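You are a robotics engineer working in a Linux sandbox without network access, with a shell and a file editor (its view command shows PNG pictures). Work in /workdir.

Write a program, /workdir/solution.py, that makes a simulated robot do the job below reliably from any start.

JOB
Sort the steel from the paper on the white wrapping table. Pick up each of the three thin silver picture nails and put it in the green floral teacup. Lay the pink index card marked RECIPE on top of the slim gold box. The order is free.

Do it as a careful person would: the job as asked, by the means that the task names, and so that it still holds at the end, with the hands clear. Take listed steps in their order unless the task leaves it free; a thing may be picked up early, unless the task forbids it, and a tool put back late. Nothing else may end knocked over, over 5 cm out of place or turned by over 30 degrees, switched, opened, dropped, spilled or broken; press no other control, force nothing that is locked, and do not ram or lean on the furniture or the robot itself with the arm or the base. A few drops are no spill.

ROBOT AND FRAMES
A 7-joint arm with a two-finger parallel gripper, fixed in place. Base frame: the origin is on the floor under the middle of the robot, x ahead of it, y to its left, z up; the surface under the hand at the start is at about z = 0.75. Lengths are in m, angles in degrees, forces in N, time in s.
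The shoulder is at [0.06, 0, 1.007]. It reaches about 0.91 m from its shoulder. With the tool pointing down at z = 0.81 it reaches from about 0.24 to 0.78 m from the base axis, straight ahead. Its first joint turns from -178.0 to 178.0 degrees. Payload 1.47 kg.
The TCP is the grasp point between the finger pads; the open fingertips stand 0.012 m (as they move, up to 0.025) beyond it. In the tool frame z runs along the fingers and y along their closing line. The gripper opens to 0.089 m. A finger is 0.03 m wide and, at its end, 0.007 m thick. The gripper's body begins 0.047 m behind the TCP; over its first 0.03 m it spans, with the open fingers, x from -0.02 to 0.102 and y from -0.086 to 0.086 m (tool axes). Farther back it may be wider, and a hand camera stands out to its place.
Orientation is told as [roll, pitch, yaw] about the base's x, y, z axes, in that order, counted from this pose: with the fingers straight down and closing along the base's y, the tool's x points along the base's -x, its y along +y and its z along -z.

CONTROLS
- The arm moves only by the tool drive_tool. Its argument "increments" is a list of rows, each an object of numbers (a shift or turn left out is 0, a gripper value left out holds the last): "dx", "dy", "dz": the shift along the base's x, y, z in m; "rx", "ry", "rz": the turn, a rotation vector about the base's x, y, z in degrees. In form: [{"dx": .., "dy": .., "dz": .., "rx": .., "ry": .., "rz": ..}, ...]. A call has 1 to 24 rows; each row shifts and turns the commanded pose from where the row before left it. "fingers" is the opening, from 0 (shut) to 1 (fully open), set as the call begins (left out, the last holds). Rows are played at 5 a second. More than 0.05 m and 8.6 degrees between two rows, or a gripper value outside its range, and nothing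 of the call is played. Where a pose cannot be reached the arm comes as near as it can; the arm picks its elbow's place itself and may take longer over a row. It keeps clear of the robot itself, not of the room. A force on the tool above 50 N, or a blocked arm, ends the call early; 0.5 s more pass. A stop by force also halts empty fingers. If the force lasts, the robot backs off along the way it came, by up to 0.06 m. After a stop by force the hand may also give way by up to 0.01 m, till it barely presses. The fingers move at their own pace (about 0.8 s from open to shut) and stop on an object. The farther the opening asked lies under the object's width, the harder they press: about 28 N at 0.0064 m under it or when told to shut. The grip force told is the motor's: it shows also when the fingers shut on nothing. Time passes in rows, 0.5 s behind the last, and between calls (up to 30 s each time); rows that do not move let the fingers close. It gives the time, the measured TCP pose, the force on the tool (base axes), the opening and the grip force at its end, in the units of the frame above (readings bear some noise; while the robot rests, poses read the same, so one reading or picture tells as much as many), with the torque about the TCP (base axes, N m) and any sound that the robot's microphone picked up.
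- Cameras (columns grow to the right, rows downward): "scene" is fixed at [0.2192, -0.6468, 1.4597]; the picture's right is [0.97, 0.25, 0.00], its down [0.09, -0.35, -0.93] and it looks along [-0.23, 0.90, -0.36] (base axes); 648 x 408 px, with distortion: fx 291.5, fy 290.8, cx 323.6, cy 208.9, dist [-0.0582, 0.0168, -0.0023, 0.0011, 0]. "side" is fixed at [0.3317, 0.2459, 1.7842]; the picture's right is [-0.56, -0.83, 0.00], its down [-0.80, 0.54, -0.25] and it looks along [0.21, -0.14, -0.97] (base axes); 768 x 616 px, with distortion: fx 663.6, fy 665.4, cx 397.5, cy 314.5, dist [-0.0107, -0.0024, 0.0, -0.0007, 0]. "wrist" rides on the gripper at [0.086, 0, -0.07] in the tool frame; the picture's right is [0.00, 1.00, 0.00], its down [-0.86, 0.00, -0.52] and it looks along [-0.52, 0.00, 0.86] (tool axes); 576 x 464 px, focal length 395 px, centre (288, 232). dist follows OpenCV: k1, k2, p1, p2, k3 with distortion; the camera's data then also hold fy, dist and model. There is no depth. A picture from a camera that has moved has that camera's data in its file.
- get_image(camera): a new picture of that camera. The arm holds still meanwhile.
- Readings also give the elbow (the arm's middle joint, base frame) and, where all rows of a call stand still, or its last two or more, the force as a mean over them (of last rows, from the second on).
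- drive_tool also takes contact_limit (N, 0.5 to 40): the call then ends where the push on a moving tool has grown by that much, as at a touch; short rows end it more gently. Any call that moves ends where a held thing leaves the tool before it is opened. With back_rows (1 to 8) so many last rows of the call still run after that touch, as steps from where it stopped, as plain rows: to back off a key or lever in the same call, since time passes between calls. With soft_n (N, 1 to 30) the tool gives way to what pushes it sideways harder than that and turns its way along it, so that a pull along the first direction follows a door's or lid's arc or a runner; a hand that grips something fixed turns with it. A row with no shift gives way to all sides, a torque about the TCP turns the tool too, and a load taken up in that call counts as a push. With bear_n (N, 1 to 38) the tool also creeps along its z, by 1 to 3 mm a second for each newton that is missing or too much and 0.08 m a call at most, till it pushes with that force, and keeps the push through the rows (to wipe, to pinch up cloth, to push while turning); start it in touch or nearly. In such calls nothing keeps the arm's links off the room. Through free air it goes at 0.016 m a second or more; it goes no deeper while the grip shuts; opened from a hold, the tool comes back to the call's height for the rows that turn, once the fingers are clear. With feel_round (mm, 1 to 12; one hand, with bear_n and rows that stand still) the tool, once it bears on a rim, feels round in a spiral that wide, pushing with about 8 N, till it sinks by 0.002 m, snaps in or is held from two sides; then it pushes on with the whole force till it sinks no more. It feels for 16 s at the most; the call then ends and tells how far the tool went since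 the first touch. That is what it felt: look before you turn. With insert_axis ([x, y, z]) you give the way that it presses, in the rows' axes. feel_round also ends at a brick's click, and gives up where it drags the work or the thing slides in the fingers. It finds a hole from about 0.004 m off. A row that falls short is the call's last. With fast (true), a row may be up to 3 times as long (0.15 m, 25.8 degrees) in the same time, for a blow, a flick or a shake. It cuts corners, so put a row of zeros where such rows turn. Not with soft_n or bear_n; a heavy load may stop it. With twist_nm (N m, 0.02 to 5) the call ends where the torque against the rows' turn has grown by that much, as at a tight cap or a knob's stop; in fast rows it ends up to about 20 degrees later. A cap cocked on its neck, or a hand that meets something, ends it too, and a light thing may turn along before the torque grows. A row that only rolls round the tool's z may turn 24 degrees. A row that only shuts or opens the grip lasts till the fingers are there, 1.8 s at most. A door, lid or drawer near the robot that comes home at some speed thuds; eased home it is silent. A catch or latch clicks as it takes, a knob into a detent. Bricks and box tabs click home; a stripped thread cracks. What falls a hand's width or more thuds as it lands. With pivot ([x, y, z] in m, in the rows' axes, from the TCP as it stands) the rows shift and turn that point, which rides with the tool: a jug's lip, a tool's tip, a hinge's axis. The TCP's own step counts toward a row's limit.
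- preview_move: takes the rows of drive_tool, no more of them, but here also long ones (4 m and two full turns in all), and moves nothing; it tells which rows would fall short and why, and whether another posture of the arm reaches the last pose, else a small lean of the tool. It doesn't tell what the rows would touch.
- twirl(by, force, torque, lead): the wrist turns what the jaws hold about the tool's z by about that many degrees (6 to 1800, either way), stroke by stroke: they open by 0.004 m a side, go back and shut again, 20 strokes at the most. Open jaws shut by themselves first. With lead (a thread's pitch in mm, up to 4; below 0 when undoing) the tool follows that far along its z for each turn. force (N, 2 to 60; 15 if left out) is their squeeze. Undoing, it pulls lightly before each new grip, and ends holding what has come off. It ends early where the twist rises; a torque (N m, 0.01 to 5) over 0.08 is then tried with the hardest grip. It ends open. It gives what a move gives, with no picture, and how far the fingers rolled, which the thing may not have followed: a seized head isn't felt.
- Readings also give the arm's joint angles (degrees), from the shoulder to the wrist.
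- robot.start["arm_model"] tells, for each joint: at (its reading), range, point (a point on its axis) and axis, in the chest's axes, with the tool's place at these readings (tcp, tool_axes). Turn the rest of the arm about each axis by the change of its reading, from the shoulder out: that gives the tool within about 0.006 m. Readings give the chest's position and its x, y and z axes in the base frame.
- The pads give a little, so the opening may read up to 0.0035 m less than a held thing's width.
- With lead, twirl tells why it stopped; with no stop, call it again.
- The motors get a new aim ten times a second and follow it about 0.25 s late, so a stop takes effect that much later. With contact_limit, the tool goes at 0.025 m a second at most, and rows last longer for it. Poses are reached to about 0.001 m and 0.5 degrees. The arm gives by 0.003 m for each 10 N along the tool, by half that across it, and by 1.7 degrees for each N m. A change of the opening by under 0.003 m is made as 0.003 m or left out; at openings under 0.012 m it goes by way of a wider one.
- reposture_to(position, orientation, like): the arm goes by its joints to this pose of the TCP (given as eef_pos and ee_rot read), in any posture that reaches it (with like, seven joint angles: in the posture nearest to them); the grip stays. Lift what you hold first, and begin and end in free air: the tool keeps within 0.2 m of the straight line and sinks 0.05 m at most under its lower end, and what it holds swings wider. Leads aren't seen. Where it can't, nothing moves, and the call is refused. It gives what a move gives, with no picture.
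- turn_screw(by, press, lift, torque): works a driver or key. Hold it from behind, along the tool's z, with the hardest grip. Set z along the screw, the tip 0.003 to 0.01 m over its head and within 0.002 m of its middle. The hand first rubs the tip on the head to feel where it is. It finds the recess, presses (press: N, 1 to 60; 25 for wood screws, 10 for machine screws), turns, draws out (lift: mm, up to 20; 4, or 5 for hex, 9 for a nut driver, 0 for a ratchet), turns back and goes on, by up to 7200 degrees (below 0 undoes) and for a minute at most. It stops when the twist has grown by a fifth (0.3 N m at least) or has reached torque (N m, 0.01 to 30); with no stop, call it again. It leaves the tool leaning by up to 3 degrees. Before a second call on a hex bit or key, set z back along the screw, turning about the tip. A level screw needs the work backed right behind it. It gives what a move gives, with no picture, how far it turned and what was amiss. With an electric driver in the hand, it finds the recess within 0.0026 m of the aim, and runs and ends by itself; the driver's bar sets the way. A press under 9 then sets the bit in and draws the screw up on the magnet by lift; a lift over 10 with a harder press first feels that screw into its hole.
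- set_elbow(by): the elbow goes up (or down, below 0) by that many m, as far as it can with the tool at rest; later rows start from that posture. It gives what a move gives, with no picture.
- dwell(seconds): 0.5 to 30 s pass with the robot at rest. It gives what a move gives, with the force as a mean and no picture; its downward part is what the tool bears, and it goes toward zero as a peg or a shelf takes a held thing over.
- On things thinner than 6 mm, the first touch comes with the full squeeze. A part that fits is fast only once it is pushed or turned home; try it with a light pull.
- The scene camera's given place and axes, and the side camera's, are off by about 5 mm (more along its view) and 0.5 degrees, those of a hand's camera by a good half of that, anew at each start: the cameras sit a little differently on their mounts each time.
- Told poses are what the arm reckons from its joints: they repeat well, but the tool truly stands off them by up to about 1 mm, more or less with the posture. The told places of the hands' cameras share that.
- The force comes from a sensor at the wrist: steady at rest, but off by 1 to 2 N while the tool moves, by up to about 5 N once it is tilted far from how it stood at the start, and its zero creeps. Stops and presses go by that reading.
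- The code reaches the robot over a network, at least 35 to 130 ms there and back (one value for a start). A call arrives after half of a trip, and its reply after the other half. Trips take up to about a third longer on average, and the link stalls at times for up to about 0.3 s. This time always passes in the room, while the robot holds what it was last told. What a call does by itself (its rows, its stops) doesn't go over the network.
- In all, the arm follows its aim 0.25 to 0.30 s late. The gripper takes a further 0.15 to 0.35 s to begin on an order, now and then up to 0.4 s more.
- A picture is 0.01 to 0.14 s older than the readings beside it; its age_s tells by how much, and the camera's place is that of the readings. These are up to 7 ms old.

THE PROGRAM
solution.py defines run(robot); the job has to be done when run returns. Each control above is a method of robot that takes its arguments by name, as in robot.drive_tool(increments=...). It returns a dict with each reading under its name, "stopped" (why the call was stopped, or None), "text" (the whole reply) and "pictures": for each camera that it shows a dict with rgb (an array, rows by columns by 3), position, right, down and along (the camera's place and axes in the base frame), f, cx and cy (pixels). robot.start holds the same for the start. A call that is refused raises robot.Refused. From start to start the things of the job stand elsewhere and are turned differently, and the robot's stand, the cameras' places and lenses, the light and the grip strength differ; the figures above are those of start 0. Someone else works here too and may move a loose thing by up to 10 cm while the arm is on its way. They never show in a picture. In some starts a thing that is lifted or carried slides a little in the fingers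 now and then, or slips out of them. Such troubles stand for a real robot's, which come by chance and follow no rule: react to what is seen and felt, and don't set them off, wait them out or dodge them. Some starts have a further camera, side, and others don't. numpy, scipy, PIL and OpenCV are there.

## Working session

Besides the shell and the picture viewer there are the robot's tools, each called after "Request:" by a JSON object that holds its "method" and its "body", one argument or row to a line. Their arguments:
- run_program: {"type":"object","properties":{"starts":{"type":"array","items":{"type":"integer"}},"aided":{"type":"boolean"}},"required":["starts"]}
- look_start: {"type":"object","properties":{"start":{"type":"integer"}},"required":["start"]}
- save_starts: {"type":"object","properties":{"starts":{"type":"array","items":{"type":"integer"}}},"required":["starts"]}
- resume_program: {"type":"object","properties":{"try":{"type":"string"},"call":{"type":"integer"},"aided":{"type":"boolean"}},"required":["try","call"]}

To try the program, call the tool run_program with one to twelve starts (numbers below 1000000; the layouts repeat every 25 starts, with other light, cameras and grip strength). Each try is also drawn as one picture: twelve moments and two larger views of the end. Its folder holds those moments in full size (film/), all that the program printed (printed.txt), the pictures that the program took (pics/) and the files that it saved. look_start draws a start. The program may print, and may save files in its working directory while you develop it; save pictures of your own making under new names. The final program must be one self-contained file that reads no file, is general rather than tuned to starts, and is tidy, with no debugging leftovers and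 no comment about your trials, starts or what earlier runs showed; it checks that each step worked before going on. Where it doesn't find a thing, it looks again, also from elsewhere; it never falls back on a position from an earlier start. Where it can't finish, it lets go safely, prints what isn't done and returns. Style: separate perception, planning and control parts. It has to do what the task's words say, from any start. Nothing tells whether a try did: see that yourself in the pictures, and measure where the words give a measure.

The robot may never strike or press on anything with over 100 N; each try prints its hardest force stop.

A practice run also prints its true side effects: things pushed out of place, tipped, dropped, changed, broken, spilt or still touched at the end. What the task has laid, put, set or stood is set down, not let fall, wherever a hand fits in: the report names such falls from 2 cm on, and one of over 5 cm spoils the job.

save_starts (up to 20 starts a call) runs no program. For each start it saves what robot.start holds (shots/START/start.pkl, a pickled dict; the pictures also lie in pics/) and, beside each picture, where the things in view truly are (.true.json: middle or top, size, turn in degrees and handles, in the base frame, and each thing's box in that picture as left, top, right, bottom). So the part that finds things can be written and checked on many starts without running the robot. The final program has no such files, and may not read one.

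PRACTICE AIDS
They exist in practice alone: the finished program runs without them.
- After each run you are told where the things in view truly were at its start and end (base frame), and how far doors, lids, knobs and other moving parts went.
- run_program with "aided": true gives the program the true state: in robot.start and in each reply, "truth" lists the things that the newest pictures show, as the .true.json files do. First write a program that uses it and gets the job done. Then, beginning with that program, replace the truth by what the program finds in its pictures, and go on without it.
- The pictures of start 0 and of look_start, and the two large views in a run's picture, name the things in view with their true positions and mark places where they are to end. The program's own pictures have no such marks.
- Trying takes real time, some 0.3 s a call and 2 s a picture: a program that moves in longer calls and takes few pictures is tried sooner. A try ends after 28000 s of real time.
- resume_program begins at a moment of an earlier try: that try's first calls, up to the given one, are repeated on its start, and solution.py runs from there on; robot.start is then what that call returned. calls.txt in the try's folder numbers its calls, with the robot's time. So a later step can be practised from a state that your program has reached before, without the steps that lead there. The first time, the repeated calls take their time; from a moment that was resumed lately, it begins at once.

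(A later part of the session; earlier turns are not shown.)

```bash
cd /workdir && cat src/f_plan.py
```

```text
# ======================================================================================
# Planning
# ======================================================================================

# Where the hand comes down, its opening, the middle of what it takes (tool frame), how it goes on.
Move = namedtuple("Move", "pose opening middle onward", defaults=(None, None, ()))
# A push on the card along an arc; the setback is from the card's middle to the side that is pushed.
Stroke = namedtuple("Stroke", "bearing setback curvature length")


def wrist_span(pose):
    """The distance from the shoulder to the wrist that a pose asks of the arm."""
    along = tool_axes(pose)[:, 2]
    offset = pose[:3] - WRIST_LENGTH * along - [*SHOULDER, SHOULDER_Z]
    return float(np.hypot(offset @ along, np.linalg.norm(np.cross(offset, along)) - WRIST_OFFSET))


def in_reach(pose):
    return WRIST_SPANS[0] < wrist_span(pose) < WRIST_SPANS[1] and abs(wrist_turn(pose)) < 155


def wrist_turn(pose):
    return wrap(pose[3] - azimuth(pose))


def drawn_into_reach(pose):
    """The pose, shifted toward or away from the shoulder as far as the arm needs."""
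    outward = np.r_[unit(azimuth(pose)), 0, 0, 0, 0]
    for _ in range(60):
        span = wrist_span(pose)
        if WRIST_SPANS[0] <= span <= WRIST_SPANS[1]:
            break
        pose = pose + outward * (0.004 if span < WRIST_SPANS[0] else -0.004)
    return pose


def hand_hull(opening):
    """Points on the hand's hull in the tool frame; the first sixteen are on the fingers."""
    inner = opening * FULL_OPENING / 2
    tip = fingertip_reach(2 * inner)
    rings = [(-0.015, 0.015, inner + 0.007, tip), (-0.015, 0.015, inner + 0.012, tip - 0.025),
             (-0.012, 0.012, inner + 0.026, -0.03), (-0.02, 0.02, max(0.05, inner + 0.042), -0.052),
             (0.07, 0.11, 0.018, -0.052), (0.07, 0.11, 0.018, -0.098), (-0.057, 0.037, 0.05, -0.1),
             (-0.045, 0.045, 0.045, -0.17), (-0.045, 0.045, 0.045, -0.25)]
    return np.array([(x, y, z) for low, high, half, z in rings
                     for x, y in itertools.product((low, (low + high) / 2, high), (-half, 0, half))
                     if y or x in (low, high)])


def in_room(pose, tool_points):
    return pose[:3] + tool_points @ tool_axes(pose).T


def crowding(table, pose, opening, with_cup=True):
    """A cost for how near the fingers and the rest of the hand come to other things."""
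    room = table.clearance(in_room(pose, hand_hull(opening)), with_cup)
    return 70 * np.clip(0.008 - room[:16].min(), 0, 0.03) + 30 * np.clip(0.02 - room[16:].min(), 0, 0.06)


def ranked(options):
    return [option for _, option in sorted(options, key=lambda pair: pair[0])]


def sweep(start, goal, step, turn=7.5):
    """Evenly spaced poses after a start up to a goal, on an arc about the shoulder."""
    ends = [np.r_[distance(pose, SHOULDER), azimuth(pose), pose[2], wrist_turn(pose), pose[4:]]
            for pose in (start, goal)]
    for count in itertools.count(1):
        polar = np.linspace(*ends, count + 1)
        poses = np.c_[SHOULDER + polar[:, :1] * unit(polar[:, 1]), polar[:, 2],
                      polar[:, 1] + polar[:, 3], polar[:, 4:]]
        longest_shift, longest_turn = np.linalg.norm(increments(poses).reshape(-1, 2, 3), axis=2).max(axis=0)
        if longest_shift < step and longest_turn < turn:
            return list(poses[1:])


def increments(poses):
    """Shifts and rotation vectors from each pose to the next."""
    poses = np.asarray(poses)
    turns = Rotation.from_euler("ZYX", poses[:, 3:] * [1, -1, 1], degrees=True)
    return np.c_[np.diff(poses[:, :3], axis=0), (turns[1:] * turns[:-1].inv()).as_rotvec(degrees=True)]


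def alike(pose, other):
    """Whether two poses are the same but for the robot's own play."""
    step = increments([pose, other])[0]
    return np.linalg.norm(step[:3]) < 0.005 and np.linalg.norm(step[3:]) < 4


def headroom(pose, table, hull, margin):
    """By how much a pose has to be raised to keep a margin from the things on the table."""
    lifts = np.arange(0.0, 0.2, 0.01)
    points = in_room(pose, hull) + lifts[:, None, None] * [0, 0, 1]
    return lifts[np.argmax(table.clearance(points).min(axis=1) > margin)] if table else 0.0


def arched_route(across, table, hull, step):
    """Up, along a way and down again, as low as the things on the table allow."""
    start, goal, across = across[0], across[-1], across.copy()
    across[:, 2] += [max(0.0, TABLE_Z + CRUISING_HEIGHT - in_room(pose, hull)[:, 2].min()) for pose in across]
    if table:
        margins = np.full(len(across), 0.02)
        for end in (start, goal):
            at_end = table.clearance(in_room(end, hull)).min() - 0.003
            margins = np.minimum(margins, at_end + 0.3 * np.linalg.norm(across[:, :2] - end[:2], axis=1))
        lifts = [headroom(pose, table, hull, margin) for pose, margin in zip(across, margins)]
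        across[:, 2] += ndimage.maximum_filter1d(lifts, 3)
    corners = [start, *map(drawn_into_reach, across), goal]
    return [pose for a, b in zip(corners, corners[1:]) if np.abs(increments([a, b])).max() > 1e-4
            for pose in sweep(a, b, step * 1.1, 8.2)]


def empty_route(start, goal, table, hull):
    """The direct route or one that bulges inward, whichever keeps lowest and off the tall things."""
    direct = np.array([start, *sweep(start, goal, EMPTY_STEP)])
    if table is None:
        return arched_route(direct, table, hull, EMPTY_STEP)
    bulge = np.zeros_like(direct)
    bulge[:, :2] = unit(np.linspace(azimuth(start), azimuth(goal), len(direct)))
    bulge *= np.sin(np.linspace(0, np.pi, len(direct)))[:, None]
    options = []
    for detour in np.array([0, 0.12, 0.25]) * distance(start, goal):
        path = [start, *arched_route(direct - detour * bulge, table, hull, EMPTY_STEP)]
        gaps = np.array([ROOM.read(table.to_tall, in_room(pose, hull)[:, :2]).min() for pose in path])
        cost = 30 * np.clip(0.04 - gaps, 0, 0.08).sum() + 20 * max(pose[2] for pose in path) + 0.3 * detour
        options.append((cost, path[1:]))
    return ranked(options)[0]


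def loaded_route(start, goal, table, hull, load):
    """A route that bends so that the load stays over the clear top, where a fall does least harm."""
    direct = np.array([start, *sweep(start, goal, LOADED_STEP)])
    chord = (goal - start)[:2]
    humps = stats.binom.pmf([[1], [2], [3]], 4, np.linspace(0, 1, len(direct)))
    bends = np.array(list(itertools.product(np.linspace(-0.75, 0.75, 13), repeat=3))) @ humps
    shifts = bends[..., None] * [-chord[1], chord[0]]

    def nearness(distances, tool_points):
        points = np.array([in_room(pose, tool_points)[:, :2] for pose in direct]) + shifts[:, :, None]
        return np.clip(1 - ROOM.read(distances, points).min(axis=-1) / 0.04, 0, 2)

    offsets = direct[:, :2] + shifts - SHOULDER
    radii, azimuths = np.linalg.norm(offsets, axis=-1), np.arctan2(offsets[..., 1], offsets[..., 0])
    strain = (20 * np.abs(radii - np.clip(radii, min(0.3, *radii[0, [0, -1]]), max(0.6, *radii[0, [0, -1]])))
              + 5 * (np.abs(wrap(direct[:, 3] - np.degrees(azimuths))) > 160))
    risk = (strain + 8 * nearness(table.to_tall, np.vstack([hull[::3], load]))
            + 3 * nearness(table.to_cup, load) + 2 * nearness(table.inset(ROOM.points()), load)
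            + nearness(np.minimum(table.to_flat, table.to_card), load))
    costs = (np.linalg.norm(np.gradient(offsets, axis=1), axis=-1) * (0.3 + risk)).sum(axis=1)
    direct[:, :2] += shifts[np.argmin(costs)]
    return arched_route(direct, table, np.vstack([hull, load]), LOADED_STEP)


def view_pose(xy, height):
    """The hand pose from which the camera sees a spot from above, clear of the fingers."""
    heading = azimuth(xy)
    lean = np.interp(distance(xy, SHOULDER), [0.24, 0.4], [6, CAMERA_SLANT])
    spot = xy + unit(heading) * height * np.tan(np.radians(max(CAMERA_SLANT - lean - 7, -4)))
    return drawn_into_reach(pose_placing(CAMERA_IN_TOOL, [*spot, TABLE_Z + height], heading, lean))


def survey_poses(round_number):
    """Views that together cover the table within reach; each round they lie a little elsewhere."""
    turn, height = ((0, 0.38), (-10, 0.36), (10, 0.34))[round_number % 3]
    rings = ((0.35, (65, 28, -8, -45)), (0.62, (-27, 0, 27, 54)))
    return [drawn_into_reach(pose_placing(CAMERA_IN_TOOL, [*(SHOULDER + radius * unit(bearing + turn)),
                                                           TABLE_Z + height], bearing + turn, CAMERA_SLANT))
            for radius, bearings in rings for bearing in bearings]


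def touching_pose(xy, heading, lean, opening):
    """The pose in which the lowest part of the fingertips rests on a spot of the table."""
    lowest = [-FINGER_HALF_WIDTH * np.sign(lean), 0, fingertip_reach(opening * FULL_OPENING)]
    return pose_placing(lowest, [*xy, TABLE_Z], heading, lean)


def nail_grasps(nail, table):
    """Ways to pinch a nail without touching the cup, the best first.

    A long nail is taken toward one end; a short one is kept near the middle of the fingers.
    """
    options = []
    for end, skew, lean, opening in itertools.product(
            (0, 180), (0, -15, 15, -30, 30), (0, 10, -10, 20, -20, 30), (0.28, 0.19)):
        heading = nail.yaw + end + skew
        offset = -0.01 * np.sign(lean) if nail.length < LONG_NAIL else -0.019 if lean > 0 else 0.019
        spot = nail.xy + offset * unit(nail.yaw + end)
        pose = touching_pose(spot, heading, lean, opening)
        clear = table.cup_clearance(in_room(pose, hand_hull(opening))).min() > 0.002
        if clear and in_reach(pose) and in_reach(raised(pose, 0.03)):
            middle = (np.r_[spot - offset * unit(heading), NAIL_Z] - pose[:3]) @ tool_axes(pose)
            cost = (crowding(table, pose, opening) + (skew / 30) ** 2 + abs(skew) / 60 + abs(lean) / 35
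                    + 0.5 * (wrist_turn(pose) / 150) ** 2 + (0.15 + abs(skew) / 30) * (opening < 0.25))
            options.append((cost, Move(pose, opening, middle)))
    return ranked(options)


def nail_releases(nail, grasp, cup, table):
    """Poses that hold a nail low in the cup, the best first. A long nail goes in aslant."""
    if nail.length < LONG_NAIL:
        lean, shift, height = np.clip(grasp.pose[4], -10, 10), 0.0, 0.021
    else:
        free_end = np.sign(grasp.middle[0])
        lean, shift, height = grasp.pose[4] - 45 * free_end, -0.006 * free_end, 0.041
    options = []
    for turn in range(-150, 151, 30):
        heading = azimuth(cup.xy) + turn
        spot = cup.xy + shift * unit(heading)
        pose = pose_placing(grasp.middle, [*spot, TABLE_Z + height], heading, lean)
        if in_reach(pose) and in_reach(raised(pose, 0.06)):
            cramped = max(0.0, 0.3 - wrist_span(pose))
            cost = crowding(table, pose, 0.17, with_cup=False) + 0.4 * (turn / 150) ** 2 + 8 * cramped
            options.append((cost, Move(pose)))
    return ranked(options)


def arc(xy, bearing, curvature, length):
    """Where an arc ends, and its bearing there."""
    turn = curvature * length
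    chord = length * np.sinc(turn / (2 * np.pi))
    return xy + chord[..., None] * unit(bearing + np.degrees(turn) / 2), bearing + np.degrees(turn)


def docked(xy, yaw, table, slack=0.0):
    """Whether a card juts end first over the near edge, where a level hand has room for it."""
    return ((np.abs(table.inset(xy) - DOCK_INSET) < 0.0032 + 0.004 * slack)
            & (np.abs(wrap(yaw - table.edge.yaw, 180)) < 6 + 7 * slack)
            & (np.abs(xy[..., 1] - np.mean(DOCK_SPAN)) < np.ptp(DOCK_SPAN) / 2 + 0.02 * slack))


def outline(half_length, half_width):
    """Points around a rectangle, along and across it from its middle."""
    shares = np.linspace(-1, 1, 5)
    return np.array([(a * half_length, b * half_width) for a in shares for b in shares
                     if max(abs(a), abs(b)) == 1])


def room_for_card(xy, bearing, table, half_size=CARD_HALF_SIZE):
    """How near the outline of a card, turned to a bearing, comes to other things."""
    ahead, left = np.float32(unit(bearing)), np.float32(unit(bearing + 90))
    to_things = np.minimum(table.to_flat, table.to_cup)
    return np.min([ROOM.read(to_things, xy + a * ahead + b * left) for a, b in outline(*half_size)], axis=0)


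def room_for_pusher(xy, bearing, table):
    """How near two fingertips that push along a bearing come to other things or their limits."""
    left = unit(bearing + 90)
    radius = np.linalg.norm(xy - SHOULDER, axis=-1)
    inner_finger = table.inset(xy) + 0.025 * np.abs(left @ unit(table.edge.yaw))
    rooms = [ROOM.read(table.to_tall, xy) - 0.045, radius - 0.235, 0.71 - radius, inner_finger - 0.011]
    for side in (-1, 1):
        rooms += [ROOM.read(table.to_flat, xy + side * 0.025 * left) - 0.015,
                  ROOM.read(table.to_cup, xy + side * 0.033 * left) - 0.02]
    return np.min(rooms, axis=0)


def plan_stroke(card, table):
    """The first of the pushes that bring the card to its dock, found by a beam search.

    A state is a row: the card's x, y and yaw, the cost so far, and the first stroke on the way to it.
    """
    least_room = min(0.004, room_for_card(card.xy, card.yaw, table) - 0.005)
    least_inset = min(0.055, table.inset(card.xy) - 0.003)
    beam = np.array([[*card.xy, card.yaw, 0.0, np.nan, 0, 0, 0]])
    best = None
    for _ in range(8):
        reached = np.vstack([pushed_states(beam, side, table, least_room, least_inset) for side in range(4)])
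        done = reached[docked(reached[:, :2], reached[:, 2], table)]
        if len(done):
            done[:, 3] += np.abs(wrap(done[:, 2] - table.edge.yaw, 180)) / 60
            best = min([*done] if best is None else [best, *done], key=lambda row: row[3])
        beam = most_promising(reached if best is None else reached[reached[:, 3] + 1 < best[3]], table)
        if not len(beam):
            break
    return None if best is None else Stroke(*best[4:])


def pushed_states(beam, side, table, least_room, least_inset):
    """All states that one push on a side of the card can reach from those of the beam."""
    curvatures = np.array([0.0, -2, 2, -4.5, 4.5, -7, 7])[:, None]
    lengths = np.arange(1, 51) * 0.006
    setback, half_width = CARD_HALF_SIZE[::-1 if side % 2 else 1]
    behind = setback + FINGER_HALF_WIDTH
    start, bearing = beam[:, None, None, :2], beam[:, None, None, 2] + 90 * side
    xy, ahead = arc(start, bearing, curvatures, lengths)
    card_room = room_for_card(xy, ahead, table, (setback, half_width))
    hand_room = np.minimum(room_for_pusher(xy - behind * unit(ahead), ahead, table),
                           room_for_pusher(start - (behind + PUSH_GAP) * unit(bearing), bearing, table))
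    outward = unit(ahead) @ unit(table.edge.yaw) < -0.9
    on_table = table.inset(xy) > np.where(outward, min(DOCK_INSET - 0.004, least_inset), least_inset)
    possible = on_table & (card_room > least_room) & (hand_room > 0) & (np.abs(curvatures * lengths) < 1.6)
    tightness = np.maximum(0.02 - card_room, 0) + np.maximum(0.012 - hand_room, 0)
    cost = (beam[:, None, None, 3] + 1 + lengths * (1.5 + 0.15 * np.abs(curvatures))
            + 3 * np.cumsum(tightness, axis=-1))
    state, bend, step = np.nonzero(np.logical_and.accumulate(possible, axis=-1))
    stroke = np.c_[bearing[state, 0, 0], np.full(len(state), setback), curvatures[bend, 0], lengths[step]]
    first = np.where(np.isnan(beam[state, 4:5]), stroke, beam[state, 4:])
    return np.c_[xy[state, bend, step], ahead[state, bend, step] - 90 * side, cost[state, bend, step], first]


def most_promising(states, table):
    """The cheapest state in each cell of place and turn, cut to those nearest the dock."""
    aside = np.maximum(np.abs(states[:, 1] - np.mean(DOCK_SPAN)) - np.ptp(DOCK_SPAN) / 2, 0)
    askew = np.abs(wrap(states[:, 2] - table.edge.yaw, 180)) / 90
    states = states[np.argsort(states[:, 3] + 7 * aside + 0.8 * askew + 2 * table.inset(states[:, :2]))]
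    cells = np.floor(np.c_[states[:, :2] / 0.03, states[:, 2] % 180 / 15]) @ [1e4, 1e2, 1]
    return states[np.sort(np.unique(cells, return_index=True)[1])[:250]]


def card_pushes(card, stroke, table):
    """The hand's poses along a stroke, fingertips on the table, either way round; the best first."""
    count = int(np.ceil(stroke.length / 0.012))
    xy, bearings = arc(card.xy, stroke.bearing, stroke.curvature, np.linspace(0, stroke.length, count + 1))
    xy = xy - (stroke.setback + FINGER_HALF_WIDTH) * unit(bearings)
    xy, bearings = np.vstack([xy[0] - PUSH_GAP * unit(bearings[0]), xy]), np.r_[bearings[0], bearings]
    height = TABLE_Z + fingertip_reach(PUSH_OPENING * FULL_OPENING)
    options = []
    for flip in (0, 180):
        path = [np.r_[point, height, bearing + flip, 0, 0] for point, bearing in zip(xy, bearings)]
        twist = max(abs(wrist_turn(pose)) for pose in path)
        if twist < 165:
            crowded = max(crowding(table, pose, PUSH_OPENING) for pose in path)
            options.append((twist / 150 + crowded, Move(path[0], PUSH_OPENING, onward=path[1:])))
    return ranked(options)


def spots_under(card, table):
    """Where flat things lie under the card, the middles of those things first."""
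    points = ROOM.points()
    under = (table.to_flat < 0) & (slab_distance(points, card, CARD_SIZE) < -0.004)
    return points[under][np.argsort(table.to_flat[under])]


def pushes_off(card, spots, table):
    """Straight pushes that take the card off what it lies on; first those that meet least else."""
    options = []
    for side in range(4):
        bearing = card.yaw + 90 * side
        setback, half_width = CARD_HALF_SIZE[::-1 if side % 2 else 1]
        length = setback + ((spots - card.xy) @ unit(bearing)).max() + 0.012
        lane = strip(card.xy, bearing, setback + np.linspace(0, length, 20), np.linspace(-1, 1, 20) * half_width)
        in_way = [ROOM.read(layer, lane) < 0 for layer in (table.to_flat, table.to_tall, table.to_cup)]
        cost = length * (1 + 20 * np.sum([*in_way, table.inset(lane) < 0], axis=0).mean())
        for move in card_pushes(card, Stroke(bearing, setback, 0.0, length), table)[:1]:
            if in_reach(raised(move.pose, 0.04)) and in_reach(move.onward[-1]):
                options.append((cost, move))
    return ranked(options)


def probing_pose(move, spot, card):
    """A pose like that of a push, with one fingertip on a spot and the other toward the card's middle."""
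    left = unit(move.pose[3] + 90)
    to_finger = np.copysign(PUSH_OPENING * FULL_OPENING / 2 + 0.003, (spot - card.xy) @ left) * left
    return np.r_[spot - to_finger, move.pose[2:]]


def card_drags(card, table):
    """Ways to drag a card by its face out of a place that is too tight or too far; the best first."""
    options = []
    for bearing in range(0, 360, 15):
        track = card.xy + np.linspace(0, DRAG_LENGTH, 22)[:, None] * unit(bearing)
        room = np.minimum(room_for_card(track, card.yaw, table), table.inset(track) - 0.06)
        remote = max(abs(distance(track[-1], SHOULDER) - 0.47) - 0.1, 0)
        lead = 0.025 * np.cos(np.radians(bearing - card.yaw)) * unit(card.yaw)
        for lean in (0, 15, 30, 45):
            path = [touching_pose(xy + lead, azimuth(card.xy), lean, DRAG_OPENING) for xy in track]
            if in_reach(raised(path[0], 0.045)) and in_reach(path[-1]):
                crowded = max(crowding(table, pose, DRAG_OPENING) for pose in path[::7])
                cost = crowded + 12 * remote - 30 * np.minimum(room, 0.03).mean()
                options.append((cost, Move(path[0], DRAG_OPENING, onward=path[1:])))
                break
    return ranked(options)


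def level_pose(tool_point, point, bearing, pitch=0.0):
    """A hand that points along a bearing, pitched down, with its fingers one above the other."""
    return pose_placing(tool_point, point, bearing + 90, 0.0, pitch - 90)


def card_grasp(card, table):
    """The level grasp of a docked card, with the fingertips just short of the table's edge."""
    bearing = table.edge.yaw + wrap(card.yaw - table.edge.yaw, 180)
    slant = np.radians(bearing - table.edge.yaw)
    beyond_tips = (table.inset(card.xy) + 0.008 + 0.009 * abs(np.sin(slant))) / np.cos(slant)
    middle = np.array([0, 0, fingertip_reach(CARD_OPENING * FULL_OPENING) + beyond_tips])
    return Move(level_pose(middle, [*card.xy, TABLE_Z + CARD_SIZE[2] / 2], bearing), CARD_OPENING, middle)


def held_card(middle):
    """The outline of a held card in the tool frame."""
    along, across = outline(*CARD_HALF_SIZE).T
    return middle + np.c_[across, np.zeros_like(along), along]


def card_releases(middle, box, table):
    """Poses that hold the card aslant with its far end on the box, the best first.

    The card may lie a little off the box's middle, to keep clear of what stands beside it.
    """
    height = TABLE_Z + BOX_SIZE[2] + 0.001 + CARD_HALF_SIZE[0] * np.sin(np.radians(CARD_PITCH))
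    bulk = ndimage.gaussian_filter(np.float32(table.tall | (table.to_cup < 0)), 0.07 / ROOM.cell)
    options = []
    for turn, back, aside in itertools.product(range(0, 360, 15), (0.005, 0.013), (0, -0.007, 0.007)):
        bearing = box.yaw + turn
        xy = box.xy - back * unit(bearing) + aside * unit(bearing + 90)
        pose = level_pose(middle, [*xy, height], bearing, CARD_PITCH)
        withdrawn = shifted(pose, -0.04 * unit(bearing))
        if all(map(in_reach, (pose, raised(pose, 0.04), withdrawn))):
            across = abs(wrap(turn, 180)) / 90
            inward = abs(wrap(bearing - azimuth(box.xy))) / 180
            crowded = (crowding(table, pose, 1.0) + crowding(table, withdrawn, 1.0)
                       + 8 * ROOM.read(bulk, in_room(pose, held_card(middle))[:, :2]).mean())
            options.append((crowded + 4 * across + inward ** 2 + 30 * back + 3 * abs(aside), Move(pose)))
    return ranked(options)


def free_spot(table, near):
    """A spot within easy reach that is far from all things and from the table's edge."""
    points = ROOM.points()
    room = np.min([table.to_flat, table.to_cup, table.inset(points), np.full(ROOM.shape, 0.15)], axis=0)
    awkward = np.abs(np.linalg.norm(points - SHOULDER, axis=-1) - 0.48)
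    merit = room - np.maximum(awkward - 0.1, 0) - 0.05 * np.linalg.norm(points - near[:2], axis=-1)
    return ROOM.place(np.unravel_index(np.argmax(merit), merit.shape))
```

```bash
cd /workdir && cat src/h_job.py
```

```text
# ======================================================================================
# The job
# ======================================================================================

class Job:
    """Looks, plans and acts, and keeps what is known of the table."""

    def __init__(self, robot):
        self.arm = Arm(robot)
        self.failures = (Setback, robot.Refused)
        self.calibration = self.table = self.edge = self.cup = self.box = self.card = None
        self.loose_nails, self.failed_poses = [], []
        self.surveys, self.nails_in_cup, self.card_on_box = 0, 0, False

    # ---- looking ----

    def photo(self):
        return Photo(self.arm.picture(), self.arm.width, self.calibration)

    def go_to_view(self, pose):
        pose = drawn_into_reach(raised(pose, headroom(pose, self.table, hand_hull(1.0), 0.03)))
        self.arm.travel(pose, self.table, 1.0 if self.arm.load is None else None)
        self.arm.tidy_posture()

    def look_at(self, xy, height=0.27):
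        """A picture of a spot from above. If the cup shows in it, its place is renewed."""
        self.go_to_view(view_pose(xy, height))
        photo = self.photo()
        cup = find_cup([photo])
        if cup and cup.score > 0.035:
            self.cup = cup
            self.table.set_cup(cup)
        return photo

    def survey(self):
        """Look over the whole table and renew all that is known of it."""
        self.surveys += 1
        shots = []
        for pose in survey_poses(self.surveys - 1):
            self.go_to_view(pose)
            shots.append((self.arm.picture(), self.arm.width))
        self.calibration = self.calibration or calibrate([picture for picture, _ in shots])
        photos = [Photo(*shot, self.calibration) for shot in shots]
        self.edge = find_edge(photos) or self.edge
        if self.edge is None:
            raise Setback("the table's edge is not to be found")
        self.cup, self.box, self.card = find_cup(photos), find_box(photos) or self.box, find_card(photos)
        self.table = TableMap(photos, self.edge, self.cup, self.box, self.card, self.table)
        self.loose_nails = self.nails_in(photos)

    def nails_in(self, photos):
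        """The nails that pictures show, without look-alikes on top of bulky things."""
        return [nail for nail in find_nails(photos, self.table.cup, self.edge)
                if ROOM.read(self.table.to_tall, nail.xy, 1.0) > -0.03]

    def look_for(self, name, find):
        """Find a thing anew from right above: where it was, else around there, else anywhere."""
        for _ in range(4):
            if getattr(self, name) is None:
                self.survey()
                continue
            spot = getattr(self, name).xy
            for height in (0.27, 0.38, 0.27):
                photo = self.look_at(spot, height)
                thing = find([photo])
                if thing and distance(thing.xy, spot) < 0.04:
                    setattr(self, name, thing)
                    return photo
                spot = thing.xy if thing else spot
            setattr(self, name, None)
        raise Setback(f"the {name} is not to be found")

    def look_for_cup(self):
        photo = self.look_for("cup", find_cup)
        self.table.set_cup(self.cup)
        return photo

    def look_for_card(self):
        photo = self.look_for("card", find_card)
        if self.table.inset(self.card.xy) < 0.06:
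            self.table.edge = find_edge([photo]) or self.edge
        return photo

    def look_for_nail(self, nail):
        """Look at a nail from close by, and from other sides till two sightings agree."""
        sightings = [nail]
        for back, aside in ((0, 0), (0.03, 0.05), (0.03, -0.05), (0.06, 0)):
            bearing = azimuth(nail.xy)
            photo = self.look_at(nail.xy - back * unit(bearing) + aside * unit(bearing + 90))
            near = [other for other in self.nails_in([photo]) if could_be(other, nail)]
            if near:
                nail = min(near, key=lambda other: mismatch(other, sightings[-1]))
                if any(mismatch(nail, other) < 0.016 for other in sightings):
                    return nail
                sightings.append(nail)
        raise Setback("a nail is not to be found again")

    # ---- steps that all moves share ----

    def approach(self, moves, hover):
        """Hover over the best move that has not failed before and that the robot can reach."""
        untried = (move for move in moves if not any(alike(move.pose, pose) for pose in self.failed_poses))
        for move in itertools.islice(untried, 25):
            above = raised(move.pose, hover)
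            if self.arm.can_follow([*self.arm.route_to(above, self.table), move.pose, *move.onward]):
                self.come_down(move, above)
                return move
        raise Setback("no pose for it is in reach")

    def come_down(self, move, above):
        """Travel to the pose above a move. If the map shows a thing there, feel the way down to it."""
        lift = headroom(above, self.table, hand_hull(move.opening or self.arm.opening), 0.0)
        self.arm.travel(drawn_into_reach(raised(above, lift)) if lift else above, self.table, move.opening)
        with self.trying(move):
            if lift and self.arm.feel_to(above):
                raise Setback("something is in the hand's way")

    @contextlib.contextmanager
    def trying(self, move):
        """Note a move that fails, so that the next try takes another."""
        try:
            yield
        except Setback:
            self.failed_poses.append(move.pose)
            raise

    def attempt(self, step, *arguments):
        """Run a step. If it fails, say why and get the hand empty and clear."""
        try:
            step(*arguments)
            return True
        except self.failures as failure:
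            print("Setback:", failure)
            self.recover()
            return False

    def recover(self):
        for step in (self.arm.rise, self.put_back, self.arm.rise):
            with contextlib.suppress(*self.failures):
                step()

    def put_back(self):
        """Set whatever is still held down on a free spot of the table."""
        if self.arm.load is None:
            return
        held_level = self.arm.pose[5] < -45
        spot = free_spot(self.table, self.arm.pose)
        middle = self.arm.load.mean(axis=0)
        if held_level:
            pose = level_pose(middle, [*spot, TABLE_Z + 0.044], azimuth(spot) - 45, CARD_PITCH + 12)
        else:
            pose = pose_placing(middle, [*spot, NAIL_Z], azimuth(spot))
        self.arm.travel(raised(pose, 0.03), self.table)
        self.arm.feel_to(pose)
        self.arm.release(*((0.3, 0.6, 1.0) if held_level else (0.2,)))
        if held_level:
            self.arm.move(shifted(pose, -0.05 * unit(pose[3] - 90)), 0.01)

    # ---- nails ----

    def sort_nails(self):
        """Move the nails till a look over the table shows no more of them."""
        idle_rounds = 0
        for _ in range(8):
            before = self.nails_in_cup
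            for nail in sorted(self.loose_nails[:NAIL_COUNT + 1], key=lambda nail: nail.length):
                if not self.attempt(self.move_nail, nail, idle_rounds > 0):
                    self.attempt(self.move_nail, nail, idle_rounds > 0)
            self.attempt(self.survey)
            idle_rounds = idle_rounds + 1 if self.nails_in_cup == before else 0
            if idle_rounds > 2 or (self.nails_in_cup >= NAIL_COUNT and (idle_rounds or not self.loose_nails)):
                return

    def move_nail(self, nail, in_any_order):
        """Put a nail into the cup. A long one would stand in the way there, so it waits for the others."""
        if self.cup is None:
            self.look_for_cup()
        nail = self.look_for_nail(nail)
        if nail.length >= LONG_NAIL and self.nails_in_cup < NAIL_COUNT - 1 and not in_any_order:
            return
        grasp = self.pick_nail(nail)
        self.lower_into_cup(nail, grasp)
        self.arm.release(0.16)
        self.arm.move(raised(self.arm.pose, 0.06), 0.015)
        self.check_beside_cup()
        self.nails_in_cup += 1

    def pick_nail(self, nail):
        grasp = self.approach(nail_grasps(nail, self.table), 0.03)
        along = unit(nail.yaw) @ tool_axes(grasp.pose)[:2]
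        with self.trying(grasp):
            self.arm.touch_table(grasp.pose)
            self.arm.pinch(NAIL_THICKNESS, grasp.middle + np.outer([-0.5, 0, 0.5], along) * nail.length)
        self.arm.move(raised(self.arm.pose, 0.03), 0.01)
        return grasp

    def lower_into_cup(self, nail, grasp):
        """Bring the held nail down in the cup, making sure before and after that the rim is around it."""
        for _ in range(4):
            self.look_for_cup()
            pose = self.approach(nail_releases(nail, grasp, self.cup, self.table), 0.06).pose
            if rim_in_place(self.photo(), self.cup):
                self.arm.feel_to(pose, 2.5)
                if self.arm.pose[2] < pose[2] + 0.02 and rim_in_place(self.photo(), self.cup):
                    return
                self.arm.move(raised(pose, 0.06), 0.015)
            self.failed_poses.append(pose)
        raise Setback("the nail could not be lowered into the cup")

    def check_beside_cup(self):
        for nail in self.nails_in([self.look_for_cup()]):
            is_new = not any(same_nail(nail, other) for other in self.loose_nails)
            if is_new and distance(nail.xy, self.cup.xy) < 0.09:
                raise Setback("the nail came down beside the cup")

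    # ---- card ----

    def lay_card(self):
        for _ in range(6):
            if self.attempt(self.move_card):
                return

    def move_card(self):
        if self.box is None:
            self.look_for("box", find_box)
        if not self.check_card():
            self.dock_card()
            self.lower_onto_box(self.take_card())
            if not self.check_card():
                self.survey()
                raise Setback("the card does not lie on the box")

    def dock_card(self):
        """Push the card, stroke by stroke, till one end juts over the table's edge."""
        self.free_card()
        pushable = True
        for _ in range(16):
            if docked(self.card.xy, self.card.yaw, self.table, slack=1.0):
                return
            stroke = plan_stroke(self.card, self.table) if pushable else None
            if stroke is None:
                self.drag()
            pushable = stroke is None or self.attempt(self.push, stroke)
            self.look_for_card()
        raise Setback("the card did not get to the edge")

    def free_card(self):
        """Get the card off things that it has fallen on, and see where they lie afterwards."""
        for _ in range(4):
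            spots = spots_under(self.card, self.table)
            if len(spots) < 4:
                return
            self.attempt(self.push_off, spots)
            self.survey()
            self.look_for_card()

    def push_off(self, spots):
        """Feel how high the card lies, and push it with the fingertips just over what is under it."""
        move = self.approach(pushes_off(self.card, spots, self.table), 0.04)
        self.failed_poses.append(move.pose)
        probe = probing_pose(move, spots[0], self.card)
        self.arm.move(raised(probe, 0.04), 0.02)
        self.arm.feel_to(raised(probe, -0.004), 1.5)
        height = self.arm.pose[2] - probe[2] - CARD_SIZE[2] / 2
        for pose in (probe, move.pose):
            self.arm.move(raised(pose, height + 0.015), 0.02)
        if self.arm.feel_to(raised(move.pose, height), 1.5):
            raise Setback("something lies behind the card")
        self.arm.follow([raised(pose, height) for pose in move.onward], contact_limit=4)
        self.arm.rise()

    def drag(self):
        move = self.approach(card_drags(self.card, self.table), 0.045)
        if self.arm.feel_to(raised(move.pose, -0.004)):
            self.arm.slide(move, -0.0012, 12)
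            self.card = self.card._replace(xy=self.card.xy + 0.7 * (self.arm.pose - move.pose)[:2])

    def push(self, stroke):
        move = self.approach(card_pushes(self.card, stroke, self.table), 0.03)
        self.arm.touch_table(move.pose)
        blocked = self.arm.slide(move, 0.0005, 10)
        xy, bearing = arc(self.card.xy, stroke.bearing, stroke.curvature, np.array(stroke.length))
        self.card = self.card._replace(xy=xy)
        self.arm.move(raised(shifted(self.arm.pose, -0.004 * unit(bearing)), 0.004))
        if blocked:
            raise Setback("the push was blocked")

    def take_card(self):
        """Pinch the jutting end of the docked card with a level hand, and lift it."""
        grasp = card_grasp(self.card, self.table)
        ahead = unit(grasp.pose[3] - 90)
        before = shifted(grasp.pose, -0.05 * ahead)
        self.arm.travel(level_pose(np.zeros(3), raised(before, 0.11)[:3], before[3] - 90, 35), self.table,
                        grasp.opening)
        card = find_card([self.photo()])
        if card is None or distance(card.xy, self.card.xy) > 0.015:
            raise Setback("the card has moved")
        self.arm.move(raised(before, 0.07))
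        self.arm.move(before, 0.02)
        try:
            self.arm.feel_to(grasp.pose)
            self.arm.pinch(CARD_SIZE[2], held_card(grasp.middle))
        except Setback:
            self.arm.move(before, 0.01)
            raise
        self.table.set_card(None)
        self.arm.move(raised(self.arm.pose, 0.04), 0.01)
        return grasp

    def lower_onto_box(self, grasp):
        """Rest the card's far end on the box, then let the near end down on the opening lower finger."""
        for _ in range(5):
            pose = self.approach(card_releases(grasp.middle, self.box, self.table), 0.04).pose
            if not self.box_in_place():
                continue
            self.arm.feel_to(pose, 2.0)
            if self.arm.pose[2] < pose[2] + 0.012:
                self.arm.release(0.3, 0.6, 1.0)
                self.arm.move(shifted(self.arm.pose, -0.04 * unit(pose[3] - 90)), 0.01)
                self.card = self.card._replace(xy=self.box.xy)
                return
            self.failed_poses.append(pose)
        raise Setback("the card could not be lowered onto the box")

    def box_in_place(self):
        """Look past the held card at the box; if it is not where it was, find it anew."""
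        box = find_box([self.photo()])
        if box and distance(box.xy, self.box.xy) < 0.01 and abs(wrap(box.yaw - self.box.yaw, 180)) < 12:
            return True
        pose = shifted(self.arm.pose, -0.06 * unit(self.arm.pose[3] - 90))
        self.arm.travel(drawn_into_reach(raised(pose, 0.1)), self.table)
        self.box = find_box([self.photo()]) or box
        if self.box is None:
            raise Setback("the box is not to be found")
        return False

    def check_card(self):
        """The card has to lie over the box, and to look as large as it would at that height."""
        card = find_card([self.look_for_card()], TABLE_Z + BOX_SIZE[2])
        self.card_on_box = bool(card and card.score > self.card.score
                                and slab_distance(card.xy, self.box, BOX_SIZE) < -0.005)
        return self.card_on_box

    # ---- the whole ----

    def do(self):
        self.attempt(self.arm.face_outward)
        self.attempt(self.survey)
        self.sort_nails()
        self.lay_card()
        self.recover()

    def report(self):
        missing = max(NAIL_COUNT - self.nails_in_cup, 0)
        if missing:
            print(f"Not done: {missing} of the nails are not known to be in the cup.")
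        if not self.card_on_box:
            print("Not done: the card does not lie on the gold box.")
        if self.card_on_box and not missing:
            print("Done: the nails are in the cup and the card lies on the gold box.")


def run(robot):
    job = Job(robot)
    job.do()
    job.report()
```

```bash
cd /workdir && grep -n "FLAT\|DROP\|push_off\|free_card\|Setback" runs/023_start207/log.txt | cut -c1-420 | head -60; echo; cat devtail.py | head -70
```

```text
139:> free_card []
184:FLAT before [(' card', [0.627, 0.314, 0.824], -14.0, 15), ('blank', [0.7, 0.5, 0.753], -120.0, 0), ('elets', [0.79, 0.245, 0.756], 180.0, 0), ('elets', [0.79, 0.275, 0.756], 180.0, 0), ('t tag', [0.6, 0.3, 0.752], -90.0, 0), ('t tag', [0.6, 0.36, 0.752], -84.0, 0), ('t tag', [0.71, 0.33, 0.752], -78.0, 0), ('y fob', [0.59, 0.43, 0.752], -95.0, 0), ('y fob', [0.7, 0.43, 0.752], -95.0, 0)]
188:FLAT dropped [(' card', [0.603, 0.317, 0.755], -13.0, 0), ('blank', [0.55, 0.52, 0.753], 180.0, 0), ('blank', [0.625, 0.51, 0.753], -150.0, 0), ('blank', [0.7, 0.5, 0.753], -120.0, 0), ('elets', [0.79, 0.245, 0.756], 180.0, 0), ('elets', [0.79, 0.275, 0.756], 180.0, 0), ('t tag', [0.6, 0.3, 0.752], -90.0, 0), ('t tag', [0.6, 0.36, 0.752], -84.0, 0), ('t tag', [0.71, 0.33, 0.752], -78.0, 0), ('y fob', [0.59, 0.43,
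189:DROP [0.628, 0.313] -14.376470329673147
225:> free_card []
226:> push_off []
260:> push_off []
296:> push_off []
328:FLAT freed [(' card', [0.478, 0.345, 0.754], -11.0, 3), ('blank', [0.55, 0.52, 0.753], 180.0, 0), ('blank', [0.625, 0.51, 0.753], -150.0, 0), ('blank', [0.7, 0.5, 0.753], -120.0, 0), ('elets', [0.79, 0.245, 0.756], 180.0, 0), ('elets', [0.79, 0.275, 0.756], 180.0, 0), ('t tag', [0.543, 0.313, 0.752], -91.0, 0), ('t tag', [0.586, 0.363, 0.752], -87.0, 0), ('t tag', [0.71, 0.33, 0.752], -78.0, 0), ('y fob', [0.59, 
437:FLAT end [(' card', [0.795, 0.006, 0.767], 126.0, 0), ('elets', [0.79, 0.245, 0.756], 180.0, 0), ('elets', [0.79, 0.275, 0.756], 180.0, 0)]



# ---- dev logging ----
import pickle as _pk, time as _time
_LOG = open("log.txt", "w"); _SHOTS = []
def _log(*a): print(*a, file=_LOG, flush=True)
def _r(x, n=3): return np.round(np.array(x, float), n).tolist()
def _item(i): return None if i is None else (_r(i.xy), None if i.yaw is None else round(float(i.yaw), 1), round(float(i.length), 3), round(float(i.score), 3))
class _Spy:
    def __init__(s, r): s.r = r; s.start = r.start; s.Refused = r.Refused; s.n = 0; s.last = r.start
    def __getattr__(s, name):
        def call(**k):
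            s.n += 1
            try: r = getattr(s.r, name)(**k)
            except s.r.Refused as e: _log(s.n, name, "REFUSED", e); raise
            if name == "get_image":
                p = dict(r["pictures"]["wrist"]); p.pop("rgb"); _SHOTS.append(dict(n=s.n, width=s.last["gripper_width"], pos=s.last["eef_pos"], rot=s.last["ee_rot"], truth=r.get("truth"), pic=p))
                _pk.dump(_SHOTS, open("shots.pkl", "wb")); _log(s.n, "   pic")
                if "truth" in r and s.last["eef_pos"][2] < 1.0 - .02:
                    _log("       T", [(t["name"][-4:], t["centre"], t.get("yaw"), t.get("tilt")) for t in r["truth"] if "centre" in t and t["name"][-3:] != "pen"])
            elif name == "preview_move":
                if "fall short" in r["text"]: _log(s.n, "   preview", r["text"][:160])
            else:
                s.last = r; o = {a: b for a, b in k.items() if a in ("fingers", "contact_limit")}
                _log(s.n, "   t%.0f" % r["time"], len(k.get("increments", [])) or name, o or "", r["eef_pos"], _r(r["ee_rot"], 0), "F", r["force"], "w", r["gripper_width"], "q", np.round(r["joint angles"]).astype(int).tolist(), (r["stopped"] or "")[:110], r.get("sound") or r.get("sounds") or "")
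            return r
        return call
def _wrap(cls, name, after=None):
    f = getattr(cls, name)
    def g(self, *a, **k):
        _log(">", name, [_item(x) if isinstance(x, Item) else (_r(x) if isinstance(x, Stroke) else x) for x in a if isinstance(x, (Item, str, Stroke))])
        try: r = f(self, *a, **k)
        except Exception as e: _log("<", name, "RAISED", repr(e)); raise
        if after: _log("<", name, after(self, r))
        return r
    setattr(cls, name, g)
_wrap(Job, "survey", lambda j, r: dict(cup=_item(j.cup), box=_item(j.box), card=_item(j.card), edge=_item(j.edge), nails=[_item(n) for n in j.loose_nails], cal=_r(j.calibration.shift, 4)))
_wrap(Job, "look_for", lambda j, r: (_item(j.cup), _item(j.card)))
_wrap(Job, "look_for_nail", lambda j, r: _item(r))
_wrap(Job, "pick_nail", lambda j, r: (_r(r.pose), r.opening, _r(r.middle)))
_wrap(Job, "take_card", lambda j, r: (_r(r.pose), _r(r.middle)))
_wrap(Job, "box_in_place", lambda j, r: (r, _item(j.box)))
_wrap(Job, "lower_onto_box", lambda j, r: _item(j.box))
for _n in ("lower_into_cup", "push", "drag", "check_card", "recover", "dock_card"): _wrap(Job, _n)
def run(robot):
    job = Job(_Spy(robot)); job.do(); job.report(); _pk.dump(tuple(job.calibration), open("cal.pkl", "wb"))
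```

```bash
cd /workdir && grep -n "FLAT\|DROP\|push_off\|free_card\|Setback" runs/023_start223/log.txt | cut -c1-420 | head -60; cat runs/023_start223/printed.txt
```

```text
138:> free_card []
172:FLAT before [(' card', [0.501, 0.362, 0.824], -15.0, 15), (' card', [0.501, 0.362, 0.825], -15.0, 15), ('blank', [0.5, 0.57, 0.753], 180.0, 0), ('elets', [0.74, 0.295, 0.756], 180.0, 0), ('elets', [0.74, 0.325, 0.756], 180.0, 0), ('t tag', [0.55, 0.35, 0.752], -90.0, 0), ('t tag', [0.55, 0.41, 0.752], -84.0, 0), ('t tag', [0.66, 0.38, 0.752], -78.0, 0), ('y fob', [0.54, 0.48, 0.752], -95.0, 0), ('y fob', [0.65, 0
176:FLAT dropped [(' card', [0.479, 0.369, 0.754], -16.0, 3), ('blank', [0.5, 0.57, 0.753], 180.0, 0), ('elets', [0.74, 0.295, 0.756], 180.0, 0), ('elets', [0.74, 0.325, 0.756], 180.0, 0), ('t tag', [0.55, 0.35, 0.752], -90.0, 0), ('t tag', [0.55, 0.41, 0.752], -84.0, 0), ('t tag', [0.66, 0.38, 0.752], -78.0, 0), ('y fob', [0.54, 0.48, 0.752], -95.0, 0), ('y fob', [0.65, 0.48, 0.752], -95.0, 0)]
177:DROP [0.502, 0.36] -14.944218350973244
190:> free_card []
191:> push_off []
198:< push_off RAISED Setback('something lies behind the card')
227:FLAT freed [(' card', [0.397, 0.403, 0.751], -17.0, 0), ('blank', [0.5, 0.57, 0.753], 180.0, 0), ('elets', [0.74, 0.295, 0.756], 180.0, 0), ('elets', [0.74, 0.325, 0.756], 180.0, 0), ('t tag', [0.55, 0.35, 0.752], -90.0, 0), ('t tag', [0.55, 0.41, 0.752], -84.0, 0), ('t tag', [0.66, 0.38, 0.752], -78.0, 0), ('y fob', [0.54, 0.48, 0.752], -95.0, 0), ('y fob', [0.65, 0.48, 0.752], -95.0, 0)]
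270:FLAT end [(' card', [0.743, 0.06, 0.767], -53.0, 0), ('elets', [0.74, 0.295, 0.756], 180.0, 0), ('elets', [0.74, 0.325, 0.756], 180.0, 0)]
Setback: something lies behind the card
Done: the nails are in the cup and the card lies on the gold box.
```

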